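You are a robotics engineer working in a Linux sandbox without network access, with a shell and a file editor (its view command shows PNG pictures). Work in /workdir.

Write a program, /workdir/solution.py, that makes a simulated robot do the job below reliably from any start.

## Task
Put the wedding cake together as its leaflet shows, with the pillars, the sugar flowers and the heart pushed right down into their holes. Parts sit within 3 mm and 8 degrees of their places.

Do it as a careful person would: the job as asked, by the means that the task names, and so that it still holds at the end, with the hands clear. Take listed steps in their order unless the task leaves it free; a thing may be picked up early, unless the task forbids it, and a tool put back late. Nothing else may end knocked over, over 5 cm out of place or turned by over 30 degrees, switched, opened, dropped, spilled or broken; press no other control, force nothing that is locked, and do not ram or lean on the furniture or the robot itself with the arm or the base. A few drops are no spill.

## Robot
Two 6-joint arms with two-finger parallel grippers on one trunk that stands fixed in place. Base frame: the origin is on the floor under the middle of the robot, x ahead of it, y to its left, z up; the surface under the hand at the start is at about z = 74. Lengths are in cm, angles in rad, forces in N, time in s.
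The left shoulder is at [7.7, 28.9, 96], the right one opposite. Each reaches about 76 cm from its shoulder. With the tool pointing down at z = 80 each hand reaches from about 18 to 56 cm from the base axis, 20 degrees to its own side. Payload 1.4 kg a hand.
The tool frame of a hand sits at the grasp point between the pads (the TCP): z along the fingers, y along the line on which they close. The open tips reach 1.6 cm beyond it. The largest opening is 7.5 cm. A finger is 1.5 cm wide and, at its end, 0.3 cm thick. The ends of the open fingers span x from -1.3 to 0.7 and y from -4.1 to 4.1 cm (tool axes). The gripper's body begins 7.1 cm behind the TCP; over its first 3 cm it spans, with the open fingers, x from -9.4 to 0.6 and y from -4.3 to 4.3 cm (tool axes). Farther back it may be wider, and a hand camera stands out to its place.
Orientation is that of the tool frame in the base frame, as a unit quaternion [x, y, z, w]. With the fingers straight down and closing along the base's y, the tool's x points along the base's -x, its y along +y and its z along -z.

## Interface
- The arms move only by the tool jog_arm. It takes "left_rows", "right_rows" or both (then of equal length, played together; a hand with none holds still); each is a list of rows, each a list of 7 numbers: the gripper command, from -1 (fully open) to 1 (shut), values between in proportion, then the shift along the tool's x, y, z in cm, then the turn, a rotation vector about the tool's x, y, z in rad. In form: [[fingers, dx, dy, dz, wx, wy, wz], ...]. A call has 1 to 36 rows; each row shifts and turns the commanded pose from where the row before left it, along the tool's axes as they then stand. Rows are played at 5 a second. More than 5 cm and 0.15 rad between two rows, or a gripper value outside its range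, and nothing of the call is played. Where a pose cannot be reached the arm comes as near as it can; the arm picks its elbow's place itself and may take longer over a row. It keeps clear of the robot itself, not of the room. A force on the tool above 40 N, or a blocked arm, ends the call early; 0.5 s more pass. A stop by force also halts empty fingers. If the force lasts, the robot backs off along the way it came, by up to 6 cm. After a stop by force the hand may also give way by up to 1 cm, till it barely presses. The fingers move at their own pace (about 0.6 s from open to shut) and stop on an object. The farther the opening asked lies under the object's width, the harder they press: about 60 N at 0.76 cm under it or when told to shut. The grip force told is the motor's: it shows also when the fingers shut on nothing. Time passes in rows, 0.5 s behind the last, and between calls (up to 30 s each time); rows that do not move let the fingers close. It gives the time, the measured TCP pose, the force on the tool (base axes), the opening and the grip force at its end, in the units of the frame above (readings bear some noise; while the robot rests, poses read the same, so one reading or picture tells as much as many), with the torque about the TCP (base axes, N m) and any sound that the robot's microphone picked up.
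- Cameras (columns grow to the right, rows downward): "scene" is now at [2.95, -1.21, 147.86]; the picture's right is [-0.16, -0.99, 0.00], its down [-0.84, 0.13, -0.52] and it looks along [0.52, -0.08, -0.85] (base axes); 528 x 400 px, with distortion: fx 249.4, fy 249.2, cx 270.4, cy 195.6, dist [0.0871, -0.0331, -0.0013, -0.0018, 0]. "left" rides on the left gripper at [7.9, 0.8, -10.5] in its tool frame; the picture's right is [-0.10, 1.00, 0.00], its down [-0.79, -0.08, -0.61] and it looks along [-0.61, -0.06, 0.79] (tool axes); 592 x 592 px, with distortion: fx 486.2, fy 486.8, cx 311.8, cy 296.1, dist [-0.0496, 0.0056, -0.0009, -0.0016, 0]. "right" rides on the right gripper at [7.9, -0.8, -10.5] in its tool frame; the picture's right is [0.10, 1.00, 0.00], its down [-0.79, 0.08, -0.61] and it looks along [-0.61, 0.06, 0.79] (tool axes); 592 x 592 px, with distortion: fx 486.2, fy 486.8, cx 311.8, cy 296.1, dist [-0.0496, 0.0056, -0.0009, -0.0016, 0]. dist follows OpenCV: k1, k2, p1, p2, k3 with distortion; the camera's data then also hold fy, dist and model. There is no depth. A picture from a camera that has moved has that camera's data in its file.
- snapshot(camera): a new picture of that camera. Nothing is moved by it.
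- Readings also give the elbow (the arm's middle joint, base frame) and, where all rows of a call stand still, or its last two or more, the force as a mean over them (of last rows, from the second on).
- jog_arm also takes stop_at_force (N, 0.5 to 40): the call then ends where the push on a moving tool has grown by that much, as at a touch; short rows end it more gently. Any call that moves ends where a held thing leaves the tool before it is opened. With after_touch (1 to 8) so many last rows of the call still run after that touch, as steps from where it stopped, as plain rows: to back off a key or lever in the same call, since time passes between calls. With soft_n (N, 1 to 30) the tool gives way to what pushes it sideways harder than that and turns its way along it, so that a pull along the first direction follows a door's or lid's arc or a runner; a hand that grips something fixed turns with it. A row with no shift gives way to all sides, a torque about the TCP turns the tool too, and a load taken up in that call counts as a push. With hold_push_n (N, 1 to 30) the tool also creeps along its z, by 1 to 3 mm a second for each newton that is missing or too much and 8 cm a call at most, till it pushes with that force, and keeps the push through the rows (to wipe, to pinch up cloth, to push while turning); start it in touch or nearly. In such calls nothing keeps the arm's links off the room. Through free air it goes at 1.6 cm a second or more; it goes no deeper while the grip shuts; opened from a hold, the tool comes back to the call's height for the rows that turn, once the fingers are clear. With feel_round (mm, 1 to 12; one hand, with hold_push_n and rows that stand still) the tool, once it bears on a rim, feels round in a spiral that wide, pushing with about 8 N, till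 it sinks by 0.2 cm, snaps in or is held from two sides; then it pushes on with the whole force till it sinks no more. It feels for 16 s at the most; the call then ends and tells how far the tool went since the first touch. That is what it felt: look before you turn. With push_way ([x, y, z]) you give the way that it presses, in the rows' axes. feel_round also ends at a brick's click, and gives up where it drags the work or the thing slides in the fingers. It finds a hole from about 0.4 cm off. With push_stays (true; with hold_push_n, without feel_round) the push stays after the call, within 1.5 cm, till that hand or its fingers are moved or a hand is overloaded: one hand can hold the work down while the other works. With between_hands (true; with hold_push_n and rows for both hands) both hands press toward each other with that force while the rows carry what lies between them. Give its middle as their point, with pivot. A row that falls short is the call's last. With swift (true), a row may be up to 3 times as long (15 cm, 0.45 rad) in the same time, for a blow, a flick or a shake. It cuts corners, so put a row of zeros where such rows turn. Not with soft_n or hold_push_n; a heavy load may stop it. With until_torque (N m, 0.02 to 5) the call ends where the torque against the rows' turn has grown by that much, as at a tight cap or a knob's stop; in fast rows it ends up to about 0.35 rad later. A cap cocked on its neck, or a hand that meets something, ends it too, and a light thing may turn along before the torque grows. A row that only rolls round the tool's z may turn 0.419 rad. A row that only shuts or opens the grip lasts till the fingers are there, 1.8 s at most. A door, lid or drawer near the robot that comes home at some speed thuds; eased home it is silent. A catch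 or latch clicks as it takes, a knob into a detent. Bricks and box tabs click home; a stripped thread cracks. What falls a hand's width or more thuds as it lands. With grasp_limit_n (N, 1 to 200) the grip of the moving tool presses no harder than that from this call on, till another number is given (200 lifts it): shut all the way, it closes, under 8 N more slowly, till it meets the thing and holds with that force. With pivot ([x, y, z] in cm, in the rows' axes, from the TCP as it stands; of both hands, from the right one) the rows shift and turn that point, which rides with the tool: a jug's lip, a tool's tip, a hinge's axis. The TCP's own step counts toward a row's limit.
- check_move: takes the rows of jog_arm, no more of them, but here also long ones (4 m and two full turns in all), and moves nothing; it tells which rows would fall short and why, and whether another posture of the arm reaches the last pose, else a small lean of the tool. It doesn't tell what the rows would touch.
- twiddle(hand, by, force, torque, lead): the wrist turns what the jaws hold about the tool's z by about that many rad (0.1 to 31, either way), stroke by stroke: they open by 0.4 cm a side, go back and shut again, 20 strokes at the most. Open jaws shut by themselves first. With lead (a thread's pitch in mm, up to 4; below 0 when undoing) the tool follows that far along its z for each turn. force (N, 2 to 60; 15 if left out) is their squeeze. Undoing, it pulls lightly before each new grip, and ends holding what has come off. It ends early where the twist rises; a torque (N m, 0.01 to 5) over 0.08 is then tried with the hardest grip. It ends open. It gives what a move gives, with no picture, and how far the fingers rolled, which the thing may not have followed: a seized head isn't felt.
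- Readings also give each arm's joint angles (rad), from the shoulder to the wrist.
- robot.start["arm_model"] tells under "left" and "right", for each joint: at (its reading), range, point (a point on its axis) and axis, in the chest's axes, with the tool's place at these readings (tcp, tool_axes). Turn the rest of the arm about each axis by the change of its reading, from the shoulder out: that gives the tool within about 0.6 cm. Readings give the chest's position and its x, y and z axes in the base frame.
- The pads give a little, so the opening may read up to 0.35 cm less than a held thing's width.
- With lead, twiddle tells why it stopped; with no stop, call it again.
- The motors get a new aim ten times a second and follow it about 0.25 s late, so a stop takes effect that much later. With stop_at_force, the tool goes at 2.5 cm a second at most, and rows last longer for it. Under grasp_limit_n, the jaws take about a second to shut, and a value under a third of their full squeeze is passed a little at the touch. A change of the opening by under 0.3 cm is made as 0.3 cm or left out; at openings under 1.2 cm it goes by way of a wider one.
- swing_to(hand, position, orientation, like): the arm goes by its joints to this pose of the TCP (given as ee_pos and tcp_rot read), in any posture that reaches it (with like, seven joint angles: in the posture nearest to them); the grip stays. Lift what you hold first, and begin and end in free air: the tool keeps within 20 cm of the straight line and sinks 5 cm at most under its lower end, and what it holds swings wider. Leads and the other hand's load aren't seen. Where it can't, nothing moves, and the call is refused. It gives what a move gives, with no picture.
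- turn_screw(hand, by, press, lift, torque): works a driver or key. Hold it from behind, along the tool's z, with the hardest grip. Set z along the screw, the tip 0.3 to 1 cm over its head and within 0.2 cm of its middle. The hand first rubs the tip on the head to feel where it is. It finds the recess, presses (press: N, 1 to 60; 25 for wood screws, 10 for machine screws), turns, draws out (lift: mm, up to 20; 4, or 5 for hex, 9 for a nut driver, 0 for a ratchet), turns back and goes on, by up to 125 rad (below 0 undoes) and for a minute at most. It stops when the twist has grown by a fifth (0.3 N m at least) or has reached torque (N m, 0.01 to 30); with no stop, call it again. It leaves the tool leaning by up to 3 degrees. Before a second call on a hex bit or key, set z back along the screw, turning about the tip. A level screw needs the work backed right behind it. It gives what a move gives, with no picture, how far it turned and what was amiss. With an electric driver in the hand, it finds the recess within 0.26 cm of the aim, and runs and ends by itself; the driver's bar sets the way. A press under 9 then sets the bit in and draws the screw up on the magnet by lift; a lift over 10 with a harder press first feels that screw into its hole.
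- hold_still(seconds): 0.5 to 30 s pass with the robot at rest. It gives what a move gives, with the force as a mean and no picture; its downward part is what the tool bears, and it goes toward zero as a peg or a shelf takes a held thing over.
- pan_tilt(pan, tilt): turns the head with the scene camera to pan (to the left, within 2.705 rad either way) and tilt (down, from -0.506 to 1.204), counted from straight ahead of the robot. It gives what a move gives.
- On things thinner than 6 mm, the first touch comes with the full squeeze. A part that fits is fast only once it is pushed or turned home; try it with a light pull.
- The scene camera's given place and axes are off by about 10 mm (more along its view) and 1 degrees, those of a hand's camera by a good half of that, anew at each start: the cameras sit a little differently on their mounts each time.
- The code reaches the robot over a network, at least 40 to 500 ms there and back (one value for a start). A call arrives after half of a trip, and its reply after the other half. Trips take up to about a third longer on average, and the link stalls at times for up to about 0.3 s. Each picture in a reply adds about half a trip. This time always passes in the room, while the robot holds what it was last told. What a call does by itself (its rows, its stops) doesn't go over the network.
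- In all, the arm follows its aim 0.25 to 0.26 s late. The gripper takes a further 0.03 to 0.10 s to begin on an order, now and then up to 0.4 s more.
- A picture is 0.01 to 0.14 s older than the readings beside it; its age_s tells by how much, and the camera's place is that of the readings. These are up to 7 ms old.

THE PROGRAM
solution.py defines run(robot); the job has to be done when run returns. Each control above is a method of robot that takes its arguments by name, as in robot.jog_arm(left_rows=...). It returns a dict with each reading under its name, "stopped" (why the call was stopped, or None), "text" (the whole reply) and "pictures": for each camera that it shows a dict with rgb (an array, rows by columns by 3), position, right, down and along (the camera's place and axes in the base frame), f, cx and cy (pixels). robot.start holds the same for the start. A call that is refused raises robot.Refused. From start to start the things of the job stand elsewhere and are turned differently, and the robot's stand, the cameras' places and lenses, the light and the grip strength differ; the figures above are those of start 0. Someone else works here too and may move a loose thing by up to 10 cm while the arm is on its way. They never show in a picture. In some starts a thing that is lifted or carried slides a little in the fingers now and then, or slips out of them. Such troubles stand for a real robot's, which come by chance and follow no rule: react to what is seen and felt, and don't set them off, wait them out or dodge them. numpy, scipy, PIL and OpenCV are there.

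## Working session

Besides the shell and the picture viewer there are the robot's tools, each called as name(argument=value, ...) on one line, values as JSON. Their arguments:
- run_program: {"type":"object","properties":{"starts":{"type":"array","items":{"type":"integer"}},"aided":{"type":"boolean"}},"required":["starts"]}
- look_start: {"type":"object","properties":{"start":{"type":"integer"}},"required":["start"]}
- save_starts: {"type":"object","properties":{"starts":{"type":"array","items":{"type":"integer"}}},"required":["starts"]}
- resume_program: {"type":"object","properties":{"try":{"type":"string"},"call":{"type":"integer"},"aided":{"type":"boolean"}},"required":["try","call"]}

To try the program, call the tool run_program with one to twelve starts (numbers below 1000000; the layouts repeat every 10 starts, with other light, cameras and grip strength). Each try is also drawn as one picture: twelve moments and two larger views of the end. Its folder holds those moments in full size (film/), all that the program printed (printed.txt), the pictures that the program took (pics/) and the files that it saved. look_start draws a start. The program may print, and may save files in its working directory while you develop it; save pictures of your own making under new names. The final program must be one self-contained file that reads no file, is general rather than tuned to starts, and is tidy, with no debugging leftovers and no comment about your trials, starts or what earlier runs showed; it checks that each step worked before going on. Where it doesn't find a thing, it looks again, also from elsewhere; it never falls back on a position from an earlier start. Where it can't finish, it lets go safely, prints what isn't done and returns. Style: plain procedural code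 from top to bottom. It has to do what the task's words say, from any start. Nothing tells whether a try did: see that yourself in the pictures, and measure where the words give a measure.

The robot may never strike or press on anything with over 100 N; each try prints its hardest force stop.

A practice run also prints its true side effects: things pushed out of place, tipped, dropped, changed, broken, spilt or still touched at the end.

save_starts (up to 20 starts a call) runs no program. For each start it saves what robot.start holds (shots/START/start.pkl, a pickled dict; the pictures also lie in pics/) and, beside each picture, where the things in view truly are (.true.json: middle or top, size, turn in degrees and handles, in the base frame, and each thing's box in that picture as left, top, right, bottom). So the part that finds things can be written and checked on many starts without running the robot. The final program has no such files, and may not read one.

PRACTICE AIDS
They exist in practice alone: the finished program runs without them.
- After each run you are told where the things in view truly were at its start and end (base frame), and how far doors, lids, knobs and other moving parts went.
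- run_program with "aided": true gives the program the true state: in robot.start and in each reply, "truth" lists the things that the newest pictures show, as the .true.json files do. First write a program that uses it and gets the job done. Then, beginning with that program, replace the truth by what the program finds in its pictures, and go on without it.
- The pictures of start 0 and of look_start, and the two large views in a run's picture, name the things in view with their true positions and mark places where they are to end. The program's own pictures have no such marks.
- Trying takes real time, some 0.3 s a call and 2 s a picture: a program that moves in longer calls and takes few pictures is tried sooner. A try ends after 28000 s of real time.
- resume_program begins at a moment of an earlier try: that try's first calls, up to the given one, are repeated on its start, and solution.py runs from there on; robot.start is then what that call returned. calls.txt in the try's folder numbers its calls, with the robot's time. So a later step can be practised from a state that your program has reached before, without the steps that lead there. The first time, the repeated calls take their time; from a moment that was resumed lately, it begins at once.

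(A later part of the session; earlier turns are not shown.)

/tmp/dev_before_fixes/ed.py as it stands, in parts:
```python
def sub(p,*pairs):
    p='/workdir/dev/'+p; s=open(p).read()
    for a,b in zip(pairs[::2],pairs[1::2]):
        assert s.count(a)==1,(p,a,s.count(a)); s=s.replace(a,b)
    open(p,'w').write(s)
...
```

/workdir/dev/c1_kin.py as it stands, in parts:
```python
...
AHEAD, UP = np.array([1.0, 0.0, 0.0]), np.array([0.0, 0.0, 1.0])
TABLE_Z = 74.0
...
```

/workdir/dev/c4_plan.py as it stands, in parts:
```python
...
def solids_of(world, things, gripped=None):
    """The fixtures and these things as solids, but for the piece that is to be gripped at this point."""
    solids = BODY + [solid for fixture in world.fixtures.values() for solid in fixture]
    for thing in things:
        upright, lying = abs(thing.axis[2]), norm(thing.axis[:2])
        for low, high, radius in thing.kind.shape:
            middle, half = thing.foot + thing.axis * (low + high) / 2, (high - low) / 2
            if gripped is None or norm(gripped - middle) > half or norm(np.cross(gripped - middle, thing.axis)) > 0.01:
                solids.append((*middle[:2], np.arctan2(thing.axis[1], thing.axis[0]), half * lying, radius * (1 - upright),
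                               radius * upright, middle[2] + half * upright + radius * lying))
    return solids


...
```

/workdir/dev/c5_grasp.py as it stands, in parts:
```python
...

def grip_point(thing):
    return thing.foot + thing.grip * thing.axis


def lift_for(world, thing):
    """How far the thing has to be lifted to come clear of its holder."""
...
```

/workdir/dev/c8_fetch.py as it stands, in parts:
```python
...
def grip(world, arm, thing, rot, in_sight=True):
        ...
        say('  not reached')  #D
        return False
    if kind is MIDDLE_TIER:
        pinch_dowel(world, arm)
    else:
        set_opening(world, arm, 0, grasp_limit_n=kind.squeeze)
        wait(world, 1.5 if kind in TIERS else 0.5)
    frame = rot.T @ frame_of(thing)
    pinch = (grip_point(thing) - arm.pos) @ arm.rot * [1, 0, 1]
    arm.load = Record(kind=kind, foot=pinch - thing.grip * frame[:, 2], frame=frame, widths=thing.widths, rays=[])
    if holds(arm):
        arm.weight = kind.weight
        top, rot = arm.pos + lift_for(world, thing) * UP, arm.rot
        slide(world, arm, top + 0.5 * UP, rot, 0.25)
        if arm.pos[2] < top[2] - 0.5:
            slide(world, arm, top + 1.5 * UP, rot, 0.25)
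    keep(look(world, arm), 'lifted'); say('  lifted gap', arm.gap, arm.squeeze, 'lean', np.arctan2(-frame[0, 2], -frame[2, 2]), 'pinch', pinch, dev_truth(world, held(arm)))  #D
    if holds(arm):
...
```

```bash
cd /workdir; grep -A14 'FETCH heart' v/mock4.log | cut -c1-170 | head -24; grep -h 'FETCH heart' v/mock[0-35-9].log | cut -c1-170; W=170 dev/st 065_start84 18 'sight|watch|aim' 40
```

```text
FETCH heart [57.09 .89 98.60] left:[-9.30 -9.20 -9.00 -9.10 -9.30 1.70 1.60 1.40] right:[-9.30 -9.20 -9.00 -9.10 -9.30 1.70 1.60 1.40]
  inspect right (heart [54.09 -30.29 75.60] [.00 .00 1.00] 0.00 0.80) was [54.09 -30.29 79.80] 
  plan 5.19 1 right1 t 1433.10
  last look [.00 .00 .00] 0.80 1.00
  last look [.00 .00 .00] 0.80 1.00
  at grip [-.00 -.00 -.00] [.00 .00 .00]
  lifted gap 4.10 6.00 lean 0.70 pinch [-.15 .00 1.00] 
  lay down (heart [39.56 4.02 74.55] [.17 -.98 .00] -1.40 0.00) score -1.86 tilt 85.00 n 45 [-.00 -.01 .00]
  inspect right (heart [39.56 4.02 74.55] [.17 -.98 .00] -1.40 0.80) was [40.29 -.11 74.55] 
  plan 3.74 1 right1 t 1476.70
  last look [.00 .00 .00] 0.80 1.00
  last look [.00 .00 .00] 0.80 1.00
  at grip [.00 .00 -.00] [.00 .00 .00]
  lifted gap 4.10 6.00 lean -1.57 pinch [-.15 .00 1.00] 
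  lay down (heart [41.02 4.02 74.55] [-.17 -.98 .00] -1.75 0.00) score -1.36 tilt 90.00 n 27 [-.14 -.14 .03]
FETCH heart [53.27 -3.18 98.60] left:[-9.30 -9.20 -9.00 -9.10 -9.30 1.70 1.60 1.40] right:[-9.30 -9.20 -9.00 -9.10 1.80 1.70 1.60 1.40]
FETCH heart [46.30 4.53 98.60] left:[-9.30 -9.20 1.80 2.00 1.80 1.70 1.60 1.40] right:[-9.30 -9.20 -9.00 -9.10 1.80 1.70 1.50 1.40]
FETCH heart [44.93 -4.73 98.60] left:[-9.30 -9.20 -9.00 -9.10 1.80 1.70 1.50 1.40] right:[-9.30 -9.20 2.10 2.00 1.80 1.70 1.60 1.40]
FETCH heart [45.55 -5.36 98.60] left:[-9.30 -9.20 -9.00 -9.10 1.80 1.70 1.50 1.40] right:[-9.30 -9.20 2.10 2.00 1.80 1.70 1.50 1.40]
FETCH heart [40.48 -5.08 98.60] left:[-9.30 -9.20 -9.00 1.80 1.80 1.70 1.50 1.40] right:[-10.30 -9.20 2.10 2.00 1.80 1.70 1.50 1.40]
FETCH heart [48.72 6.12 98.60] left:[-9.30 -9.20 -9.00 2.00 1.80 1.70 1.60 1.40] right:[-9.30 -9.20 -9.00 -9.10 1.40 1.70 1.50 1.40]
FETCH heart [50.57 -10.24 98.60] left:[-9.30 -9.20 -9.00 -9.10 -9.30 -9.40 1.50 1.40] right:[-9.30 -9.20 1.80 2.00 1.90 1.70 1.60 1.40]
FETCH heart [45.68 .43 98.60] left:[-9.30 -9.20 -9.00 2.00 1.80 1.70 1.50 1.40] right:[-9.30 -9.20 -9.00 2.00 1.80 1.70 1.50 1.40]
FETCH heart [46.41 -.56 98.60] left:[-9.30 -9.20 -9.00 1.90 1.80 1.70 1.50 1.40] right:[-9.30 -9.20 -9.00 2.00 1.80 1.70 1.50 1.40]
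=== CHECKPOINT 18 call 1213 t 2173.50 cpu 135.37
FETCH heart [57.09 .93 98.60] left:[-9.30 -9.20 -9.00 -9.10 -9.30 1.70 1.60 1.40] right:[-9.30 -9.20 -9.00 -9.10 -9.30 1.70 1.60 1.40]
  inspect right (heart [54.10 -30.13 75.61] [.00 .00 1.00] -0.05 0.63) was [54.17 -30.14 79.78] 
  plan 5.20 1 right1 t 2192.40
  last look [.03 -.16 .02] 0.89 1.00
  last look [.04 -.02 .03] 0.90 1.00
  at grip [.06 .03 .04] [3.70 -.50 .10]
  lifted gap 4.08 30.70 lean 0.17 pinch [-.22 -.00 .95] 
  lay down (heart [43.59 -10.91 74.55] [-.50 .87 .00] 2.09 0.00) score 1.17 tilt 60.00 n 30 [-.00 -.04 .62]
  inspect right (heart [37.74 -7.96 74.56] [1.00 .00 .00] 0.00 0.31) was [41.49 -7.27 74.55] 
  plan 2.52 2 right2 t 2238.40
  last look [-.08 .28 -.04] 0.44 1.00
  last look [-.04 .04 -.04] 0.63 1.00
!! jog_arm 2249.60 stopped in row 3 (right hand): the force on the tool passed its limit at 40 N (the reading ['stopped in row 3 (right hand): the force on the tool passe
  at grip [1.19 .84 1.18] [-.20 .00 1.00]
  not reached
  inspect left (heart [44.27 -10.41 74.53] [-.66 .75 .00] 2.29 0.50) was [41.81 -7.64 74.48] 
  plan 0.17 0 right t 2273.20
  last look [-.06 .14 .04] 0.85 1.00
  last look [.07 -.01 -.02] 0.85 1.00
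  at grip [-.08 .04 .09] [-1.00 -.30 1.10]
  lifted gap 4.06 30.50 lean 1.40 pinch [-.08 -.00 1.12] 
  over (2.11 -2.06) t 2305.40
  probe [.08 -.03 -1.37] [-.40 -1.10 -.40] 
  push [.18 -.01 .02] [.00 .70 .80] 4.06 
  TRY 0 [.18 -.01 -1.58] IN 4.06 t 2341.70
  quality 0.64 1.00
  SITS [.06 -.01 .05] 
RESULT 18 heart True
```

```bash
cd /workdir; python3 - <<'E'
exec(open('/workdir/dev/ed.py').read())
sub('c5_grasp.py','''def grip_point(thing):
    return thing.foot + thing.grip * thing.axis
''','''def grip_point(thing):
    """Where the part is pinched: on its axis, or just above it where the fingertips would meet the table."""
    point = thing.foot + thing.grip * thing.axis
    return point + np.clip(TABLE_Z + 0.85 - point[2], 0, 0.4) * UP
''')
sub('c4_plan.py','thing.axis)) > 0.01:','thing.axis)) > 0.41:')
sub('c8_fetch.py','''    pinch = (grip_point(thing) - arm.pos) @ arm.rot * [1, 0, 1]
''','''    pinch = (thing.foot + thing.grip * thing.axis - arm.pos) @ arm.rot * [1, 0, 1]
''')
E
./mk dev/e35.py; timeout 575 python3 dev/mk10.py 4 1 2>&1 | tail -20;  grep -B1 -A6 'plan .* 2 ' v/mock0.log v/mock7.log v/mock4.log -h | grep -E 'inspect|lifted|lay' | cut -c1-150
```

```text
4 0r(2.8) 1l(3.3) 2l(4.2) 3l(4.0) 4l(2.6) 5l(3.6) 6l(3.2) 7l(3.4) 8r(3.4) 9r(2.3) 10r1r(3.9,3.5) 11r1r(3.7,3.3) 12r2r(2.8,3.3) 13l(3.7) 14r(4.0) 15l1l(5.1,2.4) 16r1r(5.1,2.6) 17r2sl(2.9,3.3) 18r1r(5.1,2.5) t 1523 cpu 59
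1 0r1l(2.4,4.0) 1l(4.2) 2l(4.3) 3l(4.3) 4l(3.8) 5l(3.6) 6r(3.7) 7l(3.8) 8r(3.8) 9l(1.6) 10r1r(2.9,3.0) 11r2sr(2.8,3.2) 12r2sl(2.7,3.4) 13l(3.8) 14l(4.3) 15l(2.9) 16r(2.3) 17l(3.4) 18r(3.9) t 1407 cpu 65
  inspect right (large rose [53.56 -19.54 74.92] [.80 -.55 .25] 0.00 0.80) was [56.64 -21.65 75.86] 
  lifted gap 4.10 6.00 lean 1.74 pinch [-.15 .00 1.00] 
  lay down (large rose [35.34 -16.72 74.61] [.92 -.17 .36] -0.19 0.00) score 4.55 tilt 63.20 n 24 [-.01 -.01 -.00]
  inspect right (large rose [35.34 -16.72 74.61] [.92 -.17 .36] -0.19 0.80) was [38.87 -17.38 76.00] 
  inspect right (rose [51.97 -26.77 75.22] [-.81 .59 .02] 0.00 0.80) was [49.27 -24.79 75.29] 
  lifted gap 2.70 6.00 lean -0.96 pinch [-.15 .00 1.00] 
  lay down (rose [35.33 -9.14 74.23] [-.47 .81 .36] 2.09 0.00) score 4.13 tilt 65.27 n 42 [-.00 -.01 .00]
  inspect right (rose [35.33 -9.14 74.23] [-.47 .81 .36] 2.09 0.80) was [33.77 -6.44 75.45] 
  inspect right (rose [58.83 -32.24 77.08] [.84 -.09 -.54] 0.00 0.80) was [61.63 -32.53 75.26] 
  lifted gap 2.70 6.00 lean 2.72 pinch [-.15 -.00 1.00] 
  lay down (rose [41.13 -7.01 74.23] [.47 -.81 .36] -1.05 0.00) score 1.43 tilt 105.63 n 22 [-.00 -.01 .00]
  inspect right (rose [41.13 -7.01 74.23] [.47 -.81 .36] -1.05 0.80) was [42.69 -9.71 75.45] 
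  inspect right (rosebud [35.36 -27.16 74.71] [.96 .26 .13] 0.00 0.80) was [38.42 -26.33 75.13] 
  lifted gap 0.50 6.00 lean 1.65 pinch [-.15 -.00 1.01] 
  lay down (rosebud [40.00 14.10 74.23] [.47 .81 .36] 1.05 0.00) score 3.51 tilt 64.80 n 27 [-.00 -.01 .00]
  inspect left (rosebud [40.00 14.10 74.23] [.47 .81 .36] 1.05 0.80) was [41.49 16.69 75.39] 
```

```bash
cd /workdir; W=165 dev/st 065_start77 15 'last look|watch|quality|FETCH' 34; echo; W=165 dev/st 065_start76 18 'last look|watch|quality|FETCH|sight' 34
```

```text
=== CHECKPOINT 15 call 867 t 1736.80 cpu 88.38
  inspect left (rosebud [32.90 -23.61 74.07] [.00 .00 1.00] 0.00 0.63) was [33.16 -23.54 77.21] 
  plan 2.57 0 left t 1759.60
  at grip [-.00 -.05 .11] [.50 -.80 -.40]
  lifted gap 2.16 34.80 lean 0.87 pinch [-.04 -.00 1.04] 
  over False t 1776.50
  PUT FAILED True 2.16
  lay down (rosebud [34.64 16.16 74.23] [.88 -.32 .36] -0.35 0.00) score 3.54 tilt 65.00 n 60 [-.18 .02 .10]
  follow cake [.00 -.32 .00] 0.34 4
  FIND AGAIN rosebud [32.63 -22.87 80.40] 0
  inspect left (rosebud [34.35 16.88 74.38] [.88 -.39 .25] 0.00 0.75) was [37.44 15.14 75.39] 
  plan 2.72 0 left t 1829.50
  at grip [.05 -.10 .12] [.40 -.20 -.10]
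  lifted gap 2.21 34.70 lean 1.22 pinch [-.09 .00 1.14] 
  over (1.59 -90.10) t 1852.50
    sight l None 0.25 moved [.41 -.05 -.29] tip [.36 -.10 1.31] axis [-.04 .00 1.00]
    sight r [-.04 .15 -.04] 0.25 moved [.11 .14 .28] tip [.45 .04 1.56] axis [-.04 .00 1.00]
    sight r [.09 .18 .01] 0.18 moved [-.13 -.25 -.03] tip [-.03 -.02 1.70] axis [-.03 .03 1.00]
   aim 0 miss [-.04 -.02 .30] twist [.03 .03 -.00] doubt 0.07 
    sight l None 0.16 moved [.30 -.02 .20] tip [.03 .03 1.06] axis [-.02 .03 1.00]
    sight r [.09 .18 .01] 0.13 moved [-.02 .04 -.11] tip [.02 .07 .96] axis [-.02 .03 1.00]
    sight r None 0.13 moved [.04 -.30 -.06] tip [-.00 .07 .95] axis [-.02 .03 1.00]
    sight r [-.07 .03 .09] 0.19 moved [.01 .01 .02] tip [-.01 .08 .95] axis [.01 .04 1.00]
   aim 1 miss [-.03 .09 .00] twist [.04 -.01 -.00] doubt 0.04 
    sight l None 0.14 moved [.32 -.01 .35] tip [-.00 .03 .92] axis [.01 .04 1.00]
    sight r [-.07 .03 .09] 0.20 moved [-.04 -.00 .02] tip [-.03 .04 .92] axis [.01 .04 1.00]
   aim 2 miss [-.05 .04 .00] twist [.04 -.01 -.00] doubt 0.06 
  probe [.01 -.04 -.99] [-.30 .70 -.30] 
  push [.06 -.11 -.01] [1.40 -.30 .20] 2.21 
  TRY 0 [.06 -.11 -2.41] IN 2.21 t 1891.60
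  SITS [.26 .11 .11] 
RESULT 15 rosebud True

=== CHECKPOINT 18 call 970 t 1833.20 cpu 102.77
  inspect right (heart [43.54 -25.23 75.62] [.00 .00 1.00] 0.00 0.74) was [43.71 -25.20 79.77] 
  plan 3.59 0 right t 1856.10
  at grip [-.01 .01 .04] [.80 .20 -1.40]
  lifted gap 4.07 28.00 lean 0.87 pinch [-.13 -.00 1.05] 
  over (1.67 -0.02) t 1876.80
   aim 0 miss [-.58 -.24 .00] twist [.03 -.01 .00] doubt 0.03 
   aim 1 miss [.37 -.05 .00] twist [.04 .04 .01] doubt 0.03 
   aim 2 miss [-.45 -.13 .00] twist [.00 .03 .00] doubt 0.03 
   aim 3 miss [.34 .01 .00] twist [-.00 -.02 .01] doubt 0.03 
   aim 4 miss [-.09 -.12 -.27] twist [.01 -.01 -.00] doubt 0.03 
   aim 5 miss [-.17 -.11 -.06] twist [.01 -.04 -.00] doubt 0.03 
   aim 6 miss [-.43 -.05 .00] twist [-.00 .01 -.00] doubt 0.03 
   aim 7 miss [.45 .09 .00] twist [-.01 -.03 .01] doubt 0.03 
  TRY 0 [.01 .21 1.63] out 4.07 t 1917.30
   aim 0 miss [-.11 -.06 .00] twist [.00 .01 -.00] doubt 0.05 
   aim 1 miss [-.07 .09 .00] twist [-.01 .01 -.00] doubt 0.04 
   aim 2 miss [-.10 .06 .00] twist [-.01 .02 -.00] doubt 0.04 
   aim 3 miss [.06 -.11 .00] twist [.00 .02 .00] doubt 0.04 
   aim 4 miss [-.03 .09 .00] twist [.02 -.01 -.00] doubt 0.04 
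  probe [.55 .35 -.28] [.00 -1.40 -1.00] 
  TRY 1 [.55 .35 -.28] out 4.07 t 1948.00
   aim 0 miss [.10 -.00 .11] twist [.00 .02 -.00] doubt 0.03 
   aim 1 miss [.13 .02 .02] twist [.01 .02 -.00] doubt 0.03 
   aim 2 miss [.02 .08 .00] twist [.01 .00 -.01] doubt 0.03 
  probe [.04 -.10 -1.39] [2.20 2.50 1.80] 
  push [.15 .14 .05] [1.80 2.70 2.10] 4.07 
  TRY 2 [.15 .14 -1.55] IN 4.07 t 1972.50
  SITS [.07 -.01 .02] 
RESULT 18 heart True
```

run_program(starts=[80,81,82,83,94,85,86,87,88,89])

```text
start 80: the program ran to its end; ended at 2689 s after 1279 calls; force stops 0; side effects: cake mid broken; picture: runs/066_start80/film.png
truly, at the start (base frame, cm): bottom cake tier middle [53.3, -3.4, 78.1], turned -90.0 degrees; middle cake tier middle [59.9, 18.2, 78.7], turned -178.0 degrees; top cake tier middle [45.4, 23.3, 76.6], turned -170.0 degrees; cake pillar middle [42.8, 34.1, 80.7], turned -94.0 degrees; pillar collar middle [38.7, 12.3, 74.8], turned 71.0 degrees; cake pillar middle [48.8, 33.7, 80.7], turned -94.0 degrees; pillar collar middle [37.6, 23.2, 74.8], turned 8.0 degrees; cake pillar middle [54.8, 33.3, 80.7], turned -94.0 degrees; pillar collar middle [32.5, 21.8, 74.8], turned -141.0 degrees; sugar rose middle [46.5, -48.7, 76.1], turned 143.0 degrees; sugar rose middle [57.9, -33.7, 76.1], turned 170.0 degrees; sugar rose middle [38.6, -54.9, 76.2], turned -23.0 degrees; sugar rose middle [35.1, 2.2, 76.2], turned -28.0 degrees; sugar rose middle [55.8, -38.5, 75.0], turned -112.0 degrees; sugar rose middle [47.3, -56.7, 76.2], turned -161.0 degrees; sugar rosebud middle [33.5, -33.8, 76.0], turned 93.0 degrees
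truly, at the end (base frame, cm): bottom cake tier middle [53.3, -3.4, 78.1], turned -90.0 degrees; middle cake tier middle [53.7, -3.0, 91.5], turned 150.0 degrees; top cake tier middle [53.8, -3.0, 95.9], turned 170.0 degrees; pillar collar middle [51.0, -7.4, 83.0], turned 44.0 degrees; cake pillar middle [51.1, 0.6, 81.4], turned -135.0 degrees; pillar collar middle [51.1, 0.6, 83.0], turned -12.0 degrees; cake pillar middle [51.0, -7.4, 81.4], turned -129.0 degrees; sugar rose middle [53.4, 4.7, 82.0], turned -83.0 degrees; sugar rose middle [46.3, -7.4, 82.0], turned -56.0 degrees; sugar rose middle [46.4, 0.6, 82.0], turned -50.0 degrees; sugar rose middle [60.3, -7.5, 82.0], turned -72.0 degrees; sugar rose middle [53.3, -11.5, 82.0], turned 127.0 degrees; sugar rosebud middle [56.1, -6.7, 92.9], turned -34.0 degrees; sugar rosebud middle [55.6, 0.3, 93.0], turned 4.0 degrees; sugar rosebud middle [49.2, -2.7, 92.9], turned -96.0 degrees; heart topper middle [53.8, -3.0, 99.7], turned -87.0 degrees

start 81: the program ran to its end; ended at 1905 s after 1035 calls; force stops 0; side effects: none; picture: runs/066_start81/film.png
truly, at the start (base frame, cm): bottom cake tier middle [45.5, 5.0, 78.1], turned -90.0 degrees; middle cake tier middle [47.9, 28.4, 78.7], turned -82.0 degrees; top cake tier middle [41.3, 53.0, 76.6], turned 126.0 degrees; cake pillar middle [39.5, 41.5, 80.7], turned -90.0 degrees; pillar collar middle [26.9, 19.5, 74.8], turned -71.0 degrees; cake pillar middle [45.5, 41.5, 80.7], turned -90.0 degrees; pillar collar middle [28.1, 29.5, 74.8], turned -43.0 degrees; cake pillar middle [51.5, 41.5, 80.7], turned -90.0 degrees; pillar collar middle [50.3, 52.8, 74.8], turned 134.0 degrees; sugar rose middle [28.6, 6.7,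 76.2], turned -82.0 degrees; sugar rose middle [32.1, -9.5, 75.0], turned 161.0 degrees; sugar rose middle [31.2, -41.6, 76.2], turned 49.0 degrees; sugar rose middle [51.6, -28.2, 76.0], turned -44.0 degrees; sugar rose middle [34.6, -37.6, 76.2], turned 50.0 degrees; sugar rose middle [49.6, -25.5, 76.1], turned 111.0 degrees; sugar rosebud middle [27.8, -14.9, 76.1], turned 177.0 degrees
truly, at the end (base frame, cm): bottom cake tier middle [45.6, 5.0, 78.1], turned -90.0 degrees; middle cake tier middle [45.6, 5.0, 91.5], turned -90.0 degrees; top cake tier middle [45.7, 5.0, 95.9], turned 70.0 degrees; pillar collar middle [43.3, 1.0, 83.0], turned -91.0 degrees; cake pillar middle [43.2, 8.9, 81.4], turned -146.0 degrees; pillar collar middle [43.3, 8.9, 83.0], turned -36.0 degrees; sugar rose middle [45.5, 13.0, 82.0], turned -143.0 degrees; sugar rose middle [38.5, 0.9, 82.0], turned -166.0 degrees; sugar rose middle [45.6, -3.1, 82.0], turned 143.0 degrees; sugar rose middle [38.6, 9.0, 82.0], turned -93.0 degrees; sugar rosebud middle [47.9, 1.0, 92.9], turned -155.0 degrees; sugar rosebud middle [47.9, 8.9, 92.9], turned -23.0 degrees; sugar rosebud middle [41.1, 5.0, 92.9], turned 78.0 degrees; heart topper middle [45.7, 5.0, 99.7], turned -91.0 degrees; pillar holder middle [45.6, 41.5, 75.7], turned -90.0 degrees; flower holder middle [39.0, -22.5, 75.6], turned -90.0 degrees

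start 82: the program ran to its end; ended at 2281 s after 1125 calls; force stops 0; side effects: none; picture: runs/066_start82/film.png
truly, at the start (base frame, cm): bottom cake tier middle [45.5, -5.0, 78.1], turned -90.0 degrees; middle cake tier middle [54.3, 17.5, 78.7], turned -75.0 degrees; top cake tier middle [39.0, 44.4, 76.6], turned -39.0 degrees; cake pillar middle [44.7, 33.6, 80.7], turned -94.0 degrees; pillar collar middle [28.5, 3.5, 74.8], turned -63.0 degrees; cake pillar middle [50.7, 33.1, 80.7], turned -94.0 degrees; pillar collar middle [27.7, -13.3, 74.8], turned -153.0 degrees; cake pillar middle [56.7, 32.7, 80.7], turned -94.0 degrees; pillar collar middle [37.6, 23.7, 74.8], turned -106.0 degrees; sugar rose middle [28.5, -42.4, 76.2], turned -42.0 degrees; sugar rose middle [51.3, -49.3, 76.2], turned 26.0 degrees; sugar rose middle [29.4, -50.6, 76.1], turned -25.0 degrees; sugar rose middle [26.7, -19.2, 76.2], turned -113.0 degrees; sugar rose middle [43.6, -55.1, 75.3], turned -152.0 degrees; sugar rose middle [43.8, -49.7, 76.2], turned 21.0 degrees; sugar rosebud middle [27.0, -37.7, 76.0], turned 91.0 degrees
truly, at the end (base frame, cm): bottom cake tier middle [45.5, -5.0, 78.1], turned -90.0 degrees; middle cake tier middle [45.5, -5.0, 91.5], turned -90.0 degrees; top cake tier middle [45.6, -5.0, 95.9], turned -115.0 degrees; pillar collar middle [43.3, -9.0, 83.0], turned -94.0 degrees; cake pillar middle [43.2, -1.1, 81.4], turned -148.0 degrees; cake pillar middle [43.2, -9.0, 81.4], turned -127.0 degrees; pillar collar middle [43.2, -1.0, 83.0], turned -135.0 degrees; sugar rose middle [45.6, 3.1, 82.0], turned -89.0 degrees; sugar rose middle [38.5, -1.0, 82.0], turned -98.0 degrees; sugar rose middle [38.6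, -9.1, 82.0], turned -140.0 degrees; sugar rose middle [45.6, -13.1, 82.0], turned 116.0 degrees; sugar rosebud middle [47.8, -1.0, 92.9], turned 162.0 degrees; sugar rosebud middle [47.9, -8.9, 92.9], turned -36.0 degrees; sugar rosebud middle [29.6, -32.5, 74.8], turned 14.0 degrees; heart topper middle [44.6, -35.1, 78.4], turned -91.0 degrees; flower holder middle [39.1, -32.4, 75.6], turned -91.0 degrees

start 83: the program ran to its end; ended at 1739 s after 1002 calls; force stops 0; side effects: none; picture: runs/066_start83/film.png
truly, at the start (base frame, cm): bottom cake tier middle [45.5, -5.0, 78.1], turned -90.0 degrees; middle cake tier middle [50.0, 18.0, 78.7], turned -71.0 degrees; top cake tier middle [31.9, 24.1, 76.6], turned -147.0 degrees; cake pillar middle [37.3, 36.9, 80.7], turned -97.0 degrees; pillar collar middle [62.3, 21.3, 74.8], turned -114.0 degrees; cake pillar middle [43.2, 36.3, 80.7], turned -97.0 degrees; pillar collar middle [32.2, 10.3, 74.8], turned 9.0 degrees; cake pillar middle [49.2, 35.6, 80.7], turned -97.0 degrees; pillar collar middle [29.9, 35.9, 74.8], turned 8.0 degrees; sugar rose middle [49.6, -42.9, 76.2], turned 149.0 degrees; sugar rose middle [50.2, -24.1, 76.2], turned -104.0 degrees; sugar rose middle [28.7, -50.0, 75.0], turned -96.0 degrees; sugar rose middle [27.5, 4.6, 76.2], turned -7.0 degrees; sugar rose middle [32.9, -42.2, 76.1], turned 58.0 degrees; sugar rose middle [43.8, -28.0, 77.0], turned -90.0 degrees; sugar rosebud middle [28.7, -4.0, 76.1], turned -23.0 degrees
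truly, at the end (base frame, cm): bottom cake tier middle [45.5, -5.0, 78.1], turned -90.0 degrees; middle cake tier middle [45.6, -5.1, 91.5], turned -90.0 degrees; top cake tier middle [45.6, -5.1, 95.9], turned 175.0 degrees; pillar collar middle [43.3, -9.0, 83.0], turned -158.0 degrees; cake pillar middle [43.2, -1.1, 81.4], turned -147.0 degrees; pillar collar middle [43.3, -1.1, 83.0], turned -81.0 degrees; sugar rose middle [45.5, 3.1, 82.0], turned -171.0 degrees; sugar rose middle [38.5, -1.0, 82.0], turned -118.0 degrees; sugar rose middle [52.6, -9.1, 82.0], turned -38.0 degrees; sugar rose middle [38.5, -9.1, 82.0], turned 10.0 degrees; sugar rose middle [45.5, -13.2, 82.0], turned -112.0 degrees; sugar rosebud middle [47.9, -1.2, 92.9], turned -53.0 degrees; sugar rosebud middle [47.9, -9.1, 92.9], turned 65.0 degrees; sugar rosebud middle [41.0, -5.1, 92.9], turned -39.0 degrees; heart topper middle [45.7, -5.1, 99.7], turned -90.0 degrees; pillar holder middle [43.3, 36.3, 75.7], turned -96.0 degrees

start 94: the program ran to its end; ended at 3850 s after 2281 calls; force stops 0; side effects: none; picture: runs/066_start94/film.png
truly, at the start (base frame, cm): bottom cake tier middle [57.5, 0.8, 78.1], turned -92.0 degrees; middle cake tier middle [58.5, 23.3, 78.7], turned 86.0 degrees; top cake tier middle [39.7, 8.3, 76.6], turned 87.0 degrees; cake pillar middle [53.8, 39.8, 80.7], turned -81.0 degrees; pillar collar middle [43.5, 27.7, 74.8], turned 80.0 degrees; cake pillar middle [59.7, 40.8, 80.7], turned -81.0 degrees; pillar collar middle [43.4, 17.0, 74.8], turned -31.0 degrees; cake pillar middle [65.6, 41.7, 80.7], turned -81.0 degrees; pillar collar middle [40.6, 46.2, 74.8], turned -97.0 degrees; sugar rose middle [38.5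, -9.4, 76.2], turned -4.0 degrees; sugar rose middle [41.3, -44.7, 76.1], turned 131.0 degrees; sugar rose middle [59.5, -37.9, 76.2], turned 172.0 degrees; sugar rose middle [61.9, -32.2, 76.3], turned 133.0 degrees; sugar rose middle [49.7, -47.4, 76.2], turned 116.0 degrees; sugar rose middle [36.4, -24.4, 75.3], turned 99.0 degrees; sugar rosebud middle [37.7, -30.8, 76.0], turned 24.0 degrees
truly, at the end (base frame, cm): bottom cake tier middle [57.5, 0.7, 78.1], turned -92.0 degrees; middle cake tier middle [58.1, 1.2, 91.9], turned 28.0 degrees; top cake tier middle [39.7, 8.3, 76.6], turned 87.0 degrees; pillar collar middle [55.1, -3.1, 83.0], turned 73.0 degrees; pillar collar middle [55.4, 4.8, 83.0], turned -150.0 degrees; sugar rose middle [50.7, 5.0, 82.0], turned 83.0 degrees; sugar rose middle [57.8, 8.8, 82.0], turned 167.0 degrees; sugar rose middle [50.4, -3.0, 82.0], turned 132.0 degrees; sugar rose middle [57.3, -7.3, 82.0], turned -92.0 degrees; sugar rosebud middle [37.7, -30.8, 76.0], turned 24.0 degrees; sugar rosebud middle [37.0, -15.1, 76.0], turned 82.0 degrees; sugar rosebud middle [37.8, -26.4, 75.1], turned 94.0 degrees; heart topper middle [54.6, -30.1, 78.4], turned -90.0 degrees; pillar holder middle [59.7, 40.8, 75.7], turned -81.0 degrees; flower holder middle [49.0, -27.5, 75.6], turned -90.0 degrees

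start 85: the program ran to its end; ended at 2499 s after 1122 calls; force stops 0; side effects: cake mid broken; picture: runs/066_start85/film.png
truly, at the start (base frame, cm): bottom cake tier middle [40.5, -5.0, 78.1], turned -90.0 degrees; middle cake tier middle [58.8, 17.5, 78.7], turned -6.0 degrees; top cake tier middle [30.5, 13.0, 76.6], turned 71.0 degrees; cake pillar middle [27.2, 23.9, 80.7], turned -90.0 degrees; pillar collar middle [22.7, 8.2, 74.8], turned -106.0 degrees; cake pillar middle [33.2, 23.9, 80.7], turned -90.0 degrees; pillar collar middle [30.2, 44.8, 74.8], turned 12.0 degrees; cake pillar middle [39.2, 23.8, 80.7], turned -90.0 degrees; pillar collar middle [46.1, 39.4, 74.8], turned -31.0 degrees; sugar rose middle [23.5, -22.2, 76.2], turned 71.0 degrees; sugar rose middle [21.1, -45.2, 76.2], turned 115.0 degrees; sugar rose middle [25.1, -36.7, 77.0], turned 132.0 degrees; sugar rose middle [39.1, -57.3, 75.3], turned 33.0 degrees; sugar rose middle [34.0, -35.1, 77.0], turned 150.0 degrees; sugar rose middle [44.7, -37.7, 76.2], turned -124.0 degrees; sugar rosebud middle [31.9, -13.7, 75.4], turned 132.0 degrees
truly, at the end (base frame, cm): bottom cake tier middle [40.6, -4.9, 78.1], turned -90.0 degrees; middle cake tier middle [40.2, -4.9, 91.6], turned -89.0 degrees; top cake tier middle [40.4, -4.9, 95.9], turned 51.0 degrees; pillar collar middle [38.3, -8.9, 83.0], turned -18.0 degrees; pillar collar middle [38.3, -1.0, 83.0], turned -60.0 degrees; sugar rose middle [33.6, -0.9, 82.0], turned -30.0 degrees; sugar rose middle [40.7, -13.0, 82.0], turned -3.0 degrees; sugar rose middle [33.7, -9.0, 82.0], turned -61.0 degrees; sugar rose middle [40.7, 3.2, 82.0], turned -151.0 degrees; sugar rose middle [47.7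, -9.0, 82.0], turned -82.0 degrees; sugar rosebud middle [36.2, -5.0, 92.9], turned -64.0 degrees; sugar rosebud middle [42.3, -8.8, 93.0], turned 159.0 degrees; sugar rosebud middle [42.1, -0.9, 93.0], turned -68.0 degrees; heart topper middle [40.4, -4.9, 99.7], turned -88.0 degrees; flower holder middle [34.0, -32.5, 75.6], turned -90.0 degrees; pillar holder middle [33.2, 23.8, 75.7], turned -90.0 degrees

start 86: the program ran to its end; ended at 1992 s after 1144 calls; force stops 0; side effects: cake mid broken; picture: runs/066_start86/film.png
truly, at the start (base frame, cm): bottom cake tier middle [49.3, 6.1, 78.1], turned -90.0 degrees; middle cake tier middle [63.0, 28.4, 78.7], turned -179.0 degrees; top cake tier middle [49.8, 24.4, 76.6], turned 62.0 degrees; cake pillar middle [36.1, 37.5, 80.7], turned -88.0 degrees; pillar collar middle [31.5, 29.7, 74.8], turned -158.0 degrees; cake pillar middle [42.1, 37.7, 80.7], turned -88.0 degrees; pillar collar middle [37.5, 24.1, 74.8], turned 128.0 degrees; cake pillar middle [48.0, 37.9, 80.7], turned -88.0 degrees; pillar collar middle [30.2, 13.3, 74.8], turned -157.0 degrees; sugar rose middle [32.3, 6.9, 76.2], turned 127.0 degrees; sugar rose middle [48.2, -35.9, 75.3], turned -177.0 degrees; sugar rose middle [27.6, -26.1, 76.2], turned 63.0 degrees; sugar rose middle [45.5, -10.2, 76.2], turned -50.0 degrees; sugar rose middle [28.0, -14.4, 76.2], turned -105.0 degrees; sugar rose middle [49.7, -29.3, 75.0], turned -100.0 degrees; sugar rosebud middle [31.4, -0.1, 76.1], turned 132.0 degrees
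truly, at the end (base frame, cm): bottom cake tier middle [49.3, 6.1, 78.1], turned -90.0 degrees; middle cake tier middle [49.4, 6.1, 91.6], turned 149.0 degrees; top cake tier middle [49.5, 6.1, 95.9], turned 40.0 degrees; pillar collar middle [47.1, 2.1, 83.0], turned 173.0 degrees; pillar collar middle [47.1, 10.0, 83.0], turned 106.0 degrees; cake pillar middle [47.1, 10.1, 81.4], turned -125.0 degrees; sugar rose middle [42.4, 2.0, 82.0], turned -178.0 degrees; sugar rose middle [49.4, 14.1, 82.0], turned 113.0 degrees; sugar rose middle [49.4, -2.0, 82.0], turned -99.0 degrees; sugar rose middle [56.4, 2.0, 82.0], turned -6.0 degrees; sugar rose middle [42.4, 10.1, 82.0], turned -159.0 degrees; sugar rosebud middle [51.6, 9.7, 92.9], turned 102.0 degrees; sugar rosebud middle [51.7, 2.1, 93.0], turned 34.0 degrees; sugar rosebud middle [44.9, 6.2, 93.0], turned 12.0 degrees; heart topper middle [49.5, 6.1, 99.7], turned -92.0 degrees; pillar holder middle [42.1, 37.7, 75.7], turned -88.0 degrees

start 87: the program ran to its end; ended at 2304 s after 1289 calls; force stops 0; side effects: none; picture: runs/066_start87/film.png
truly, at the start (base frame, cm): bottom cake tier middle [50.5, -10.0, 78.1], turned -90.0 degrees; middle cake tier middle [62.8, 11.8, 78.7], turned -82.0 degrees; top cake tier middle [40.9, 16.7, 76.6], turned 132.0 degrees; pillar collar middle [34.4, -11.3, 74.8], turned -151.0 degrees; pillar collar middle [47.0, 27.5, 74.8], turned -179.0 degrees; pillar collar middle [31.9, 18.3, 74.8], turned -123.0 degrees; sugar rose middle [54.5, -51.9, 76.2], turned -64.0 degrees; sugar rose middle [50.3, -25.3, 75.3], turned 56.0 degrees; sugar rose middle [32.5, -40.5, 76.2], turned 63.0 degrees; sugar rose middle [55.0, -25.1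, 76.2], turned -8.0 degrees; sugar rose middle [30.7, -47.3, 76.2], turned -67.0 degrees; sugar rose middle [54.8, -37.5, 76.2], turned 79.0 degrees; sugar rosebud middle [35.4, -52.5, 76.1], turned 131.0 degrees; sugar rosebud middle [47.0, -58.1, 76.0], turned 108.0 degrees; sugar rosebud middle [33.0, -23.2, 76.0], turned 155.0 degrees; large sugar rose middle [34.0, -17.4, 76.6], turned 102.0 degrees
truly, at the end (base frame, cm): bottom cake tier middle [50.6, -10.0, 78.1], turned -90.0 degrees; middle cake tier middle [50.7, -10.1, 91.5], turned -90.0 degrees; top cake tier middle [50.7, -10.0, 95.9], turned 114.0 degrees; pillar collar middle [48.3, -6.0, 83.0], turned -179.0 degrees; cake pillar middle [48.3, -6.1, 81.4], turned -100.0 degrees; pillar collar middle [48.3, -14.0, 83.0], turned 120.0 degrees; sugar rose middle [43.7, -14.0, 82.0], turned 5.0 degrees; sugar rose middle [50.6, -1.9, 82.0], turned 135.0 degrees; sugar rose middle [50.6, -18.1, 82.0], turned 1.0 degrees; sugar rose middle [43.6, -6.0, 82.0], turned 108.0 degrees; sugar rosebud middle [52.9, -14.2, 92.9], turned -117.0 degrees; sugar rosebud middle [46.1, -10.1, 92.9], turned 149.0 degrees; sugar rosebud middle [53.0, -6.2, 92.9], turned 104.0 degrees; heart topper middle [50.7, -10.0, 99.7], turned -88.0 degrees; flower holder middle [44.1, -37.8, 75.6], turned -91.0 degrees

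start 88: the program ran to its end; ended at 1775 s after 955 calls; force stops 0; side effects: none; picture: runs/066_start88/film.png
truly, at the start (base frame, cm): bottom cake tier middle [45.5, 0.0, 78.1], turned -90.0 degrees; middle cake tier middle [60.3, 20.8, 78.7], turned 1.0 degrees; top cake tier middle [36.4, 37.5, 76.6], turned -75.0 degrees; cake pillar middle [48.1, 41.0, 80.7], turned -106.0 degrees; pillar collar middle [29.3, 13.7, 74.8], turned -113.0 degrees; pillar collar middle [38.2, 27.0, 74.8], turned 25.0 degrees; cake pillar middle [59.6, 37.7, 80.7], turned -106.0 degrees; pillar collar middle [28.3, 29.6, 74.8], turned -126.0 degrees; sugar rose middle [39.1, -19.7, 77.0], turned 34.0 degrees; sugar rose middle [50.6, -19.4, 76.2], turned 98.0 degrees; sugar rose middle [26.8, -36.4, 76.2], turned 91.0 degrees; sugar rose middle [32.6, -46.6, 76.2], turned -152.0 degrees; sugar rose middle [39.4, -44.8, 76.2], turned 169.0 degrees; sugar rose middle [28.3, -31.0, 76.2], turned -180.0 degrees; sugar rosebud middle [29.9, -13.5, 76.0], turned 121.0 degrees; sugar rosebud middle [45.0, -43.2, 76.0], turned 175.0 degrees
truly, at the end (base frame, cm): bottom cake tier middle [45.5, 0.1, 78.1], turned -90.0 degrees; middle cake tier middle [45.6, 0.1, 91.5], turned 30.0 degrees; top cake tier middle [45.6, 0.2, 95.9], turned -137.0 degrees; cake pillar middle [43.2, 4.1, 81.4], turned -170.0 degrees; pillar collar middle [43.2, 4.1, 83.0], turned -112.0 degrees; pillar collar middle [43.2, -3.9, 83.0], turned 89.0 degrees; sugar rose middle [38.5, 4.1, 82.0], turned 84.0 degrees; sugar rose middle [45.5, -8.0, 82.0], turned 174.0 degrees; sugar rose middle [45.4, 8.2, 82.0], turned -55.0 degrees; sugar rose middle [38.5, -3.9, 82.0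], turned 151.0 degrees; sugar rosebud middle [41.0, 0.2, 92.9], turned -49.0 degrees; sugar rosebud middle [47.8, 4.1, 92.9], turned 81.0 degrees; sugar rosebud middle [47.8, -3.8, 92.9], turned -78.0 degrees; heart topper middle [45.7, 0.2, 99.7], turned -87.0 degrees; flower holder middle [39.0, -27.5, 75.6], turned -90.0 degrees; pillar holder middle [53.9, 39.3, 75.7], turned -106.0 degrees

start 89: the program ran to its end; ended at 1913 s after 1039 calls; force stops 0; side effects: none; picture: runs/066_start89/film.png
truly, at the start (base frame, cm): bottom cake tier middle [45.5, 0.0, 78.1], turned -90.0 degrees; middle cake tier middle [48.5, 21.1, 78.7], turned 86.0 degrees; top cake tier middle [46.5, 46.3, 76.6], turned -103.0 degrees; cake pillar middle [40.9, 37.2, 80.7], turned -96.0 degrees; pillar collar middle [28.3, 43.3, 74.8], turned 23.0 degrees; cake pillar middle [46.8, 36.6, 80.7], turned -96.0 degrees; pillar collar middle [29.3, 17.8, 74.8], turned -54.0 degrees; cake pillar middle [52.8, 36.0, 80.7], turned -96.0 degrees; pillar collar middle [35.6, 16.6, 74.8], turned -68.0 degrees; sugar rose middle [27.6, -10.5, 76.2], turned -29.0 degrees; sugar rose middle [25.3, -28.1, 76.2], turned -44.0 degrees; sugar rose middle [50.9, -31.7, 75.3], turned 120.0 degrees; sugar rose middle [43.0, -15.3, 76.2], turned -2.0 degrees; sugar rose middle [32.1, -44.8, 76.2], turned 162.0 degrees; sugar rose middle [50.2, -23.6, 76.2], turned 1.0 degrees; sugar rosebud middle [27.7, -1.8, 76.1], turned 39.0 degrees
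truly, at the end (base frame, cm): bottom cake tier middle [45.5, 0.0, 78.1], turned -90.0 degrees; middle cake tier middle [45.6, 0.0, 91.5], turned 30.0 degrees; top cake tier middle [45.6, 0.1, 95.9], turned -173.0 degrees; pillar collar middle [43.2, -4.0, 83.0], turned -98.0 degrees; cake pillar middle [43.2, 3.9, 81.4], turned -137.0 degrees; pillar collar middle [50.1, 0.0, 83.0], turned -85.0 degrees; pillar collar middle [43.3, 3.9, 83.0], turned -77.0 degrees; sugar rose middle [45.6, 8.0, 82.0], turned -135.0 degrees; sugar rose middle [38.6, -4.1, 82.0], turned 72.0 degrees; sugar rose middle [45.5, -8.1, 82.0], turned -45.0 degrees; sugar rose middle [38.6, 4.0, 82.0], turned -58.0 degrees; sugar rosebud middle [47.9, 3.9, 92.9], turned 19.0 degrees; sugar rosebud middle [47.8, -4.0, 92.9], turned 36.0 degrees; sugar rosebud middle [41.0, 0.1, 92.9], turned 14.0 degrees; heart topper middle [45.6, 0.1, 99.7], turned -93.0 degrees; flower holder middle [39.0, -27.5, 75.6], turned -90.0 degrees
```

```bash
cd /workdir; ls runs | tail -15; dev/sm 066; wc -l dev/c*_*.py
```

```text
065_start76
065_start77
065_start78
065_start79
065_start84
066_start80
066_start81
066_start82
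066_start83
066_start85
066_start86
066_start87
066_start88
066_start89
066_start94
066_start80  0:igLig+ 8:igLig+ 9:iigLig+ 10:igLig+ 11:igLig+ 12:iigLig+ 14:ig-+ 15:iFigLig+ 16:igLig-+ 17:igLigLig+ 19: | last 19 call 1277 t 2677.30 cpu 162.74
066_start81  0:igLig+ 9:igLig!!+ 10:iFigLig+ 11:igLig+ 12:igLig+ 19: | last 19 call 1032 t 1894.10 cpu 131.26
066_start82  4:ig---+ 10:igLig+ 11:igLig+ 12:igLig+ 15:iigigLig+ 17:iiiiiiiiii=FAIL | last 17 call 1047 t 2106.30 cpu 134.58
066_start83  1:iig+ 6:ig-+ 12:igLig-+ 19: | last 19 call 1000 t 1728.70 cpu 112.06
066_start85  0:igLig+ 10:igLig+ 11:igLig+ 12:igLig+ 16:i!gig+ 19: | last 19 call 1120 t 2487.60 cpu 163.19
066_start86  11:igLig+ 13:ig+Bg+Bg+ 19: | last 19 call 1142 t 1981.50 cpu 111.58
066_start87  1:iFiiig+ 3:FiFiig+ 12:iigLig+ 15:igLig+ 16:igLig+ 19: | last 19 call 1287 t 2293.60 cpu 156.56
066_start88  14:ig-+ 19: | last 19 call 953 t 1764.20 cpu 108.79
066_start89  9:iig+ 11:igLig+ 12:igLig+ 16:iFig+ 17:igLig+ 19: | last 19 call 1037 t 1902.40 cpu 121.54
066_start94  4:ig---PLFig-+ 9:igPLFig+ 11:iigLig+ 12:igLigLig+ 13:ig+BgPFFiFiFFiFiFFiFFiFFiFFiFiFiF=FAIL | last 13 call 928 t 1622.50 cpu 104.57
   101 dev/c15_parts.py
   158 dev/c1_kin.py
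   218 dev/c2_move.py
   119 dev/c3_cal.py
   195 dev/c4_plan.py
   274 dev/c55_see.py
   105 dev/c5_grasp.py
   161 dev/c6_start.py
   202 dev/c7_aim.py
   342 dev/c85_seat.py
   245 dev/c8_fetch.py
    63 dev/c9_run.py
  2183 total
```

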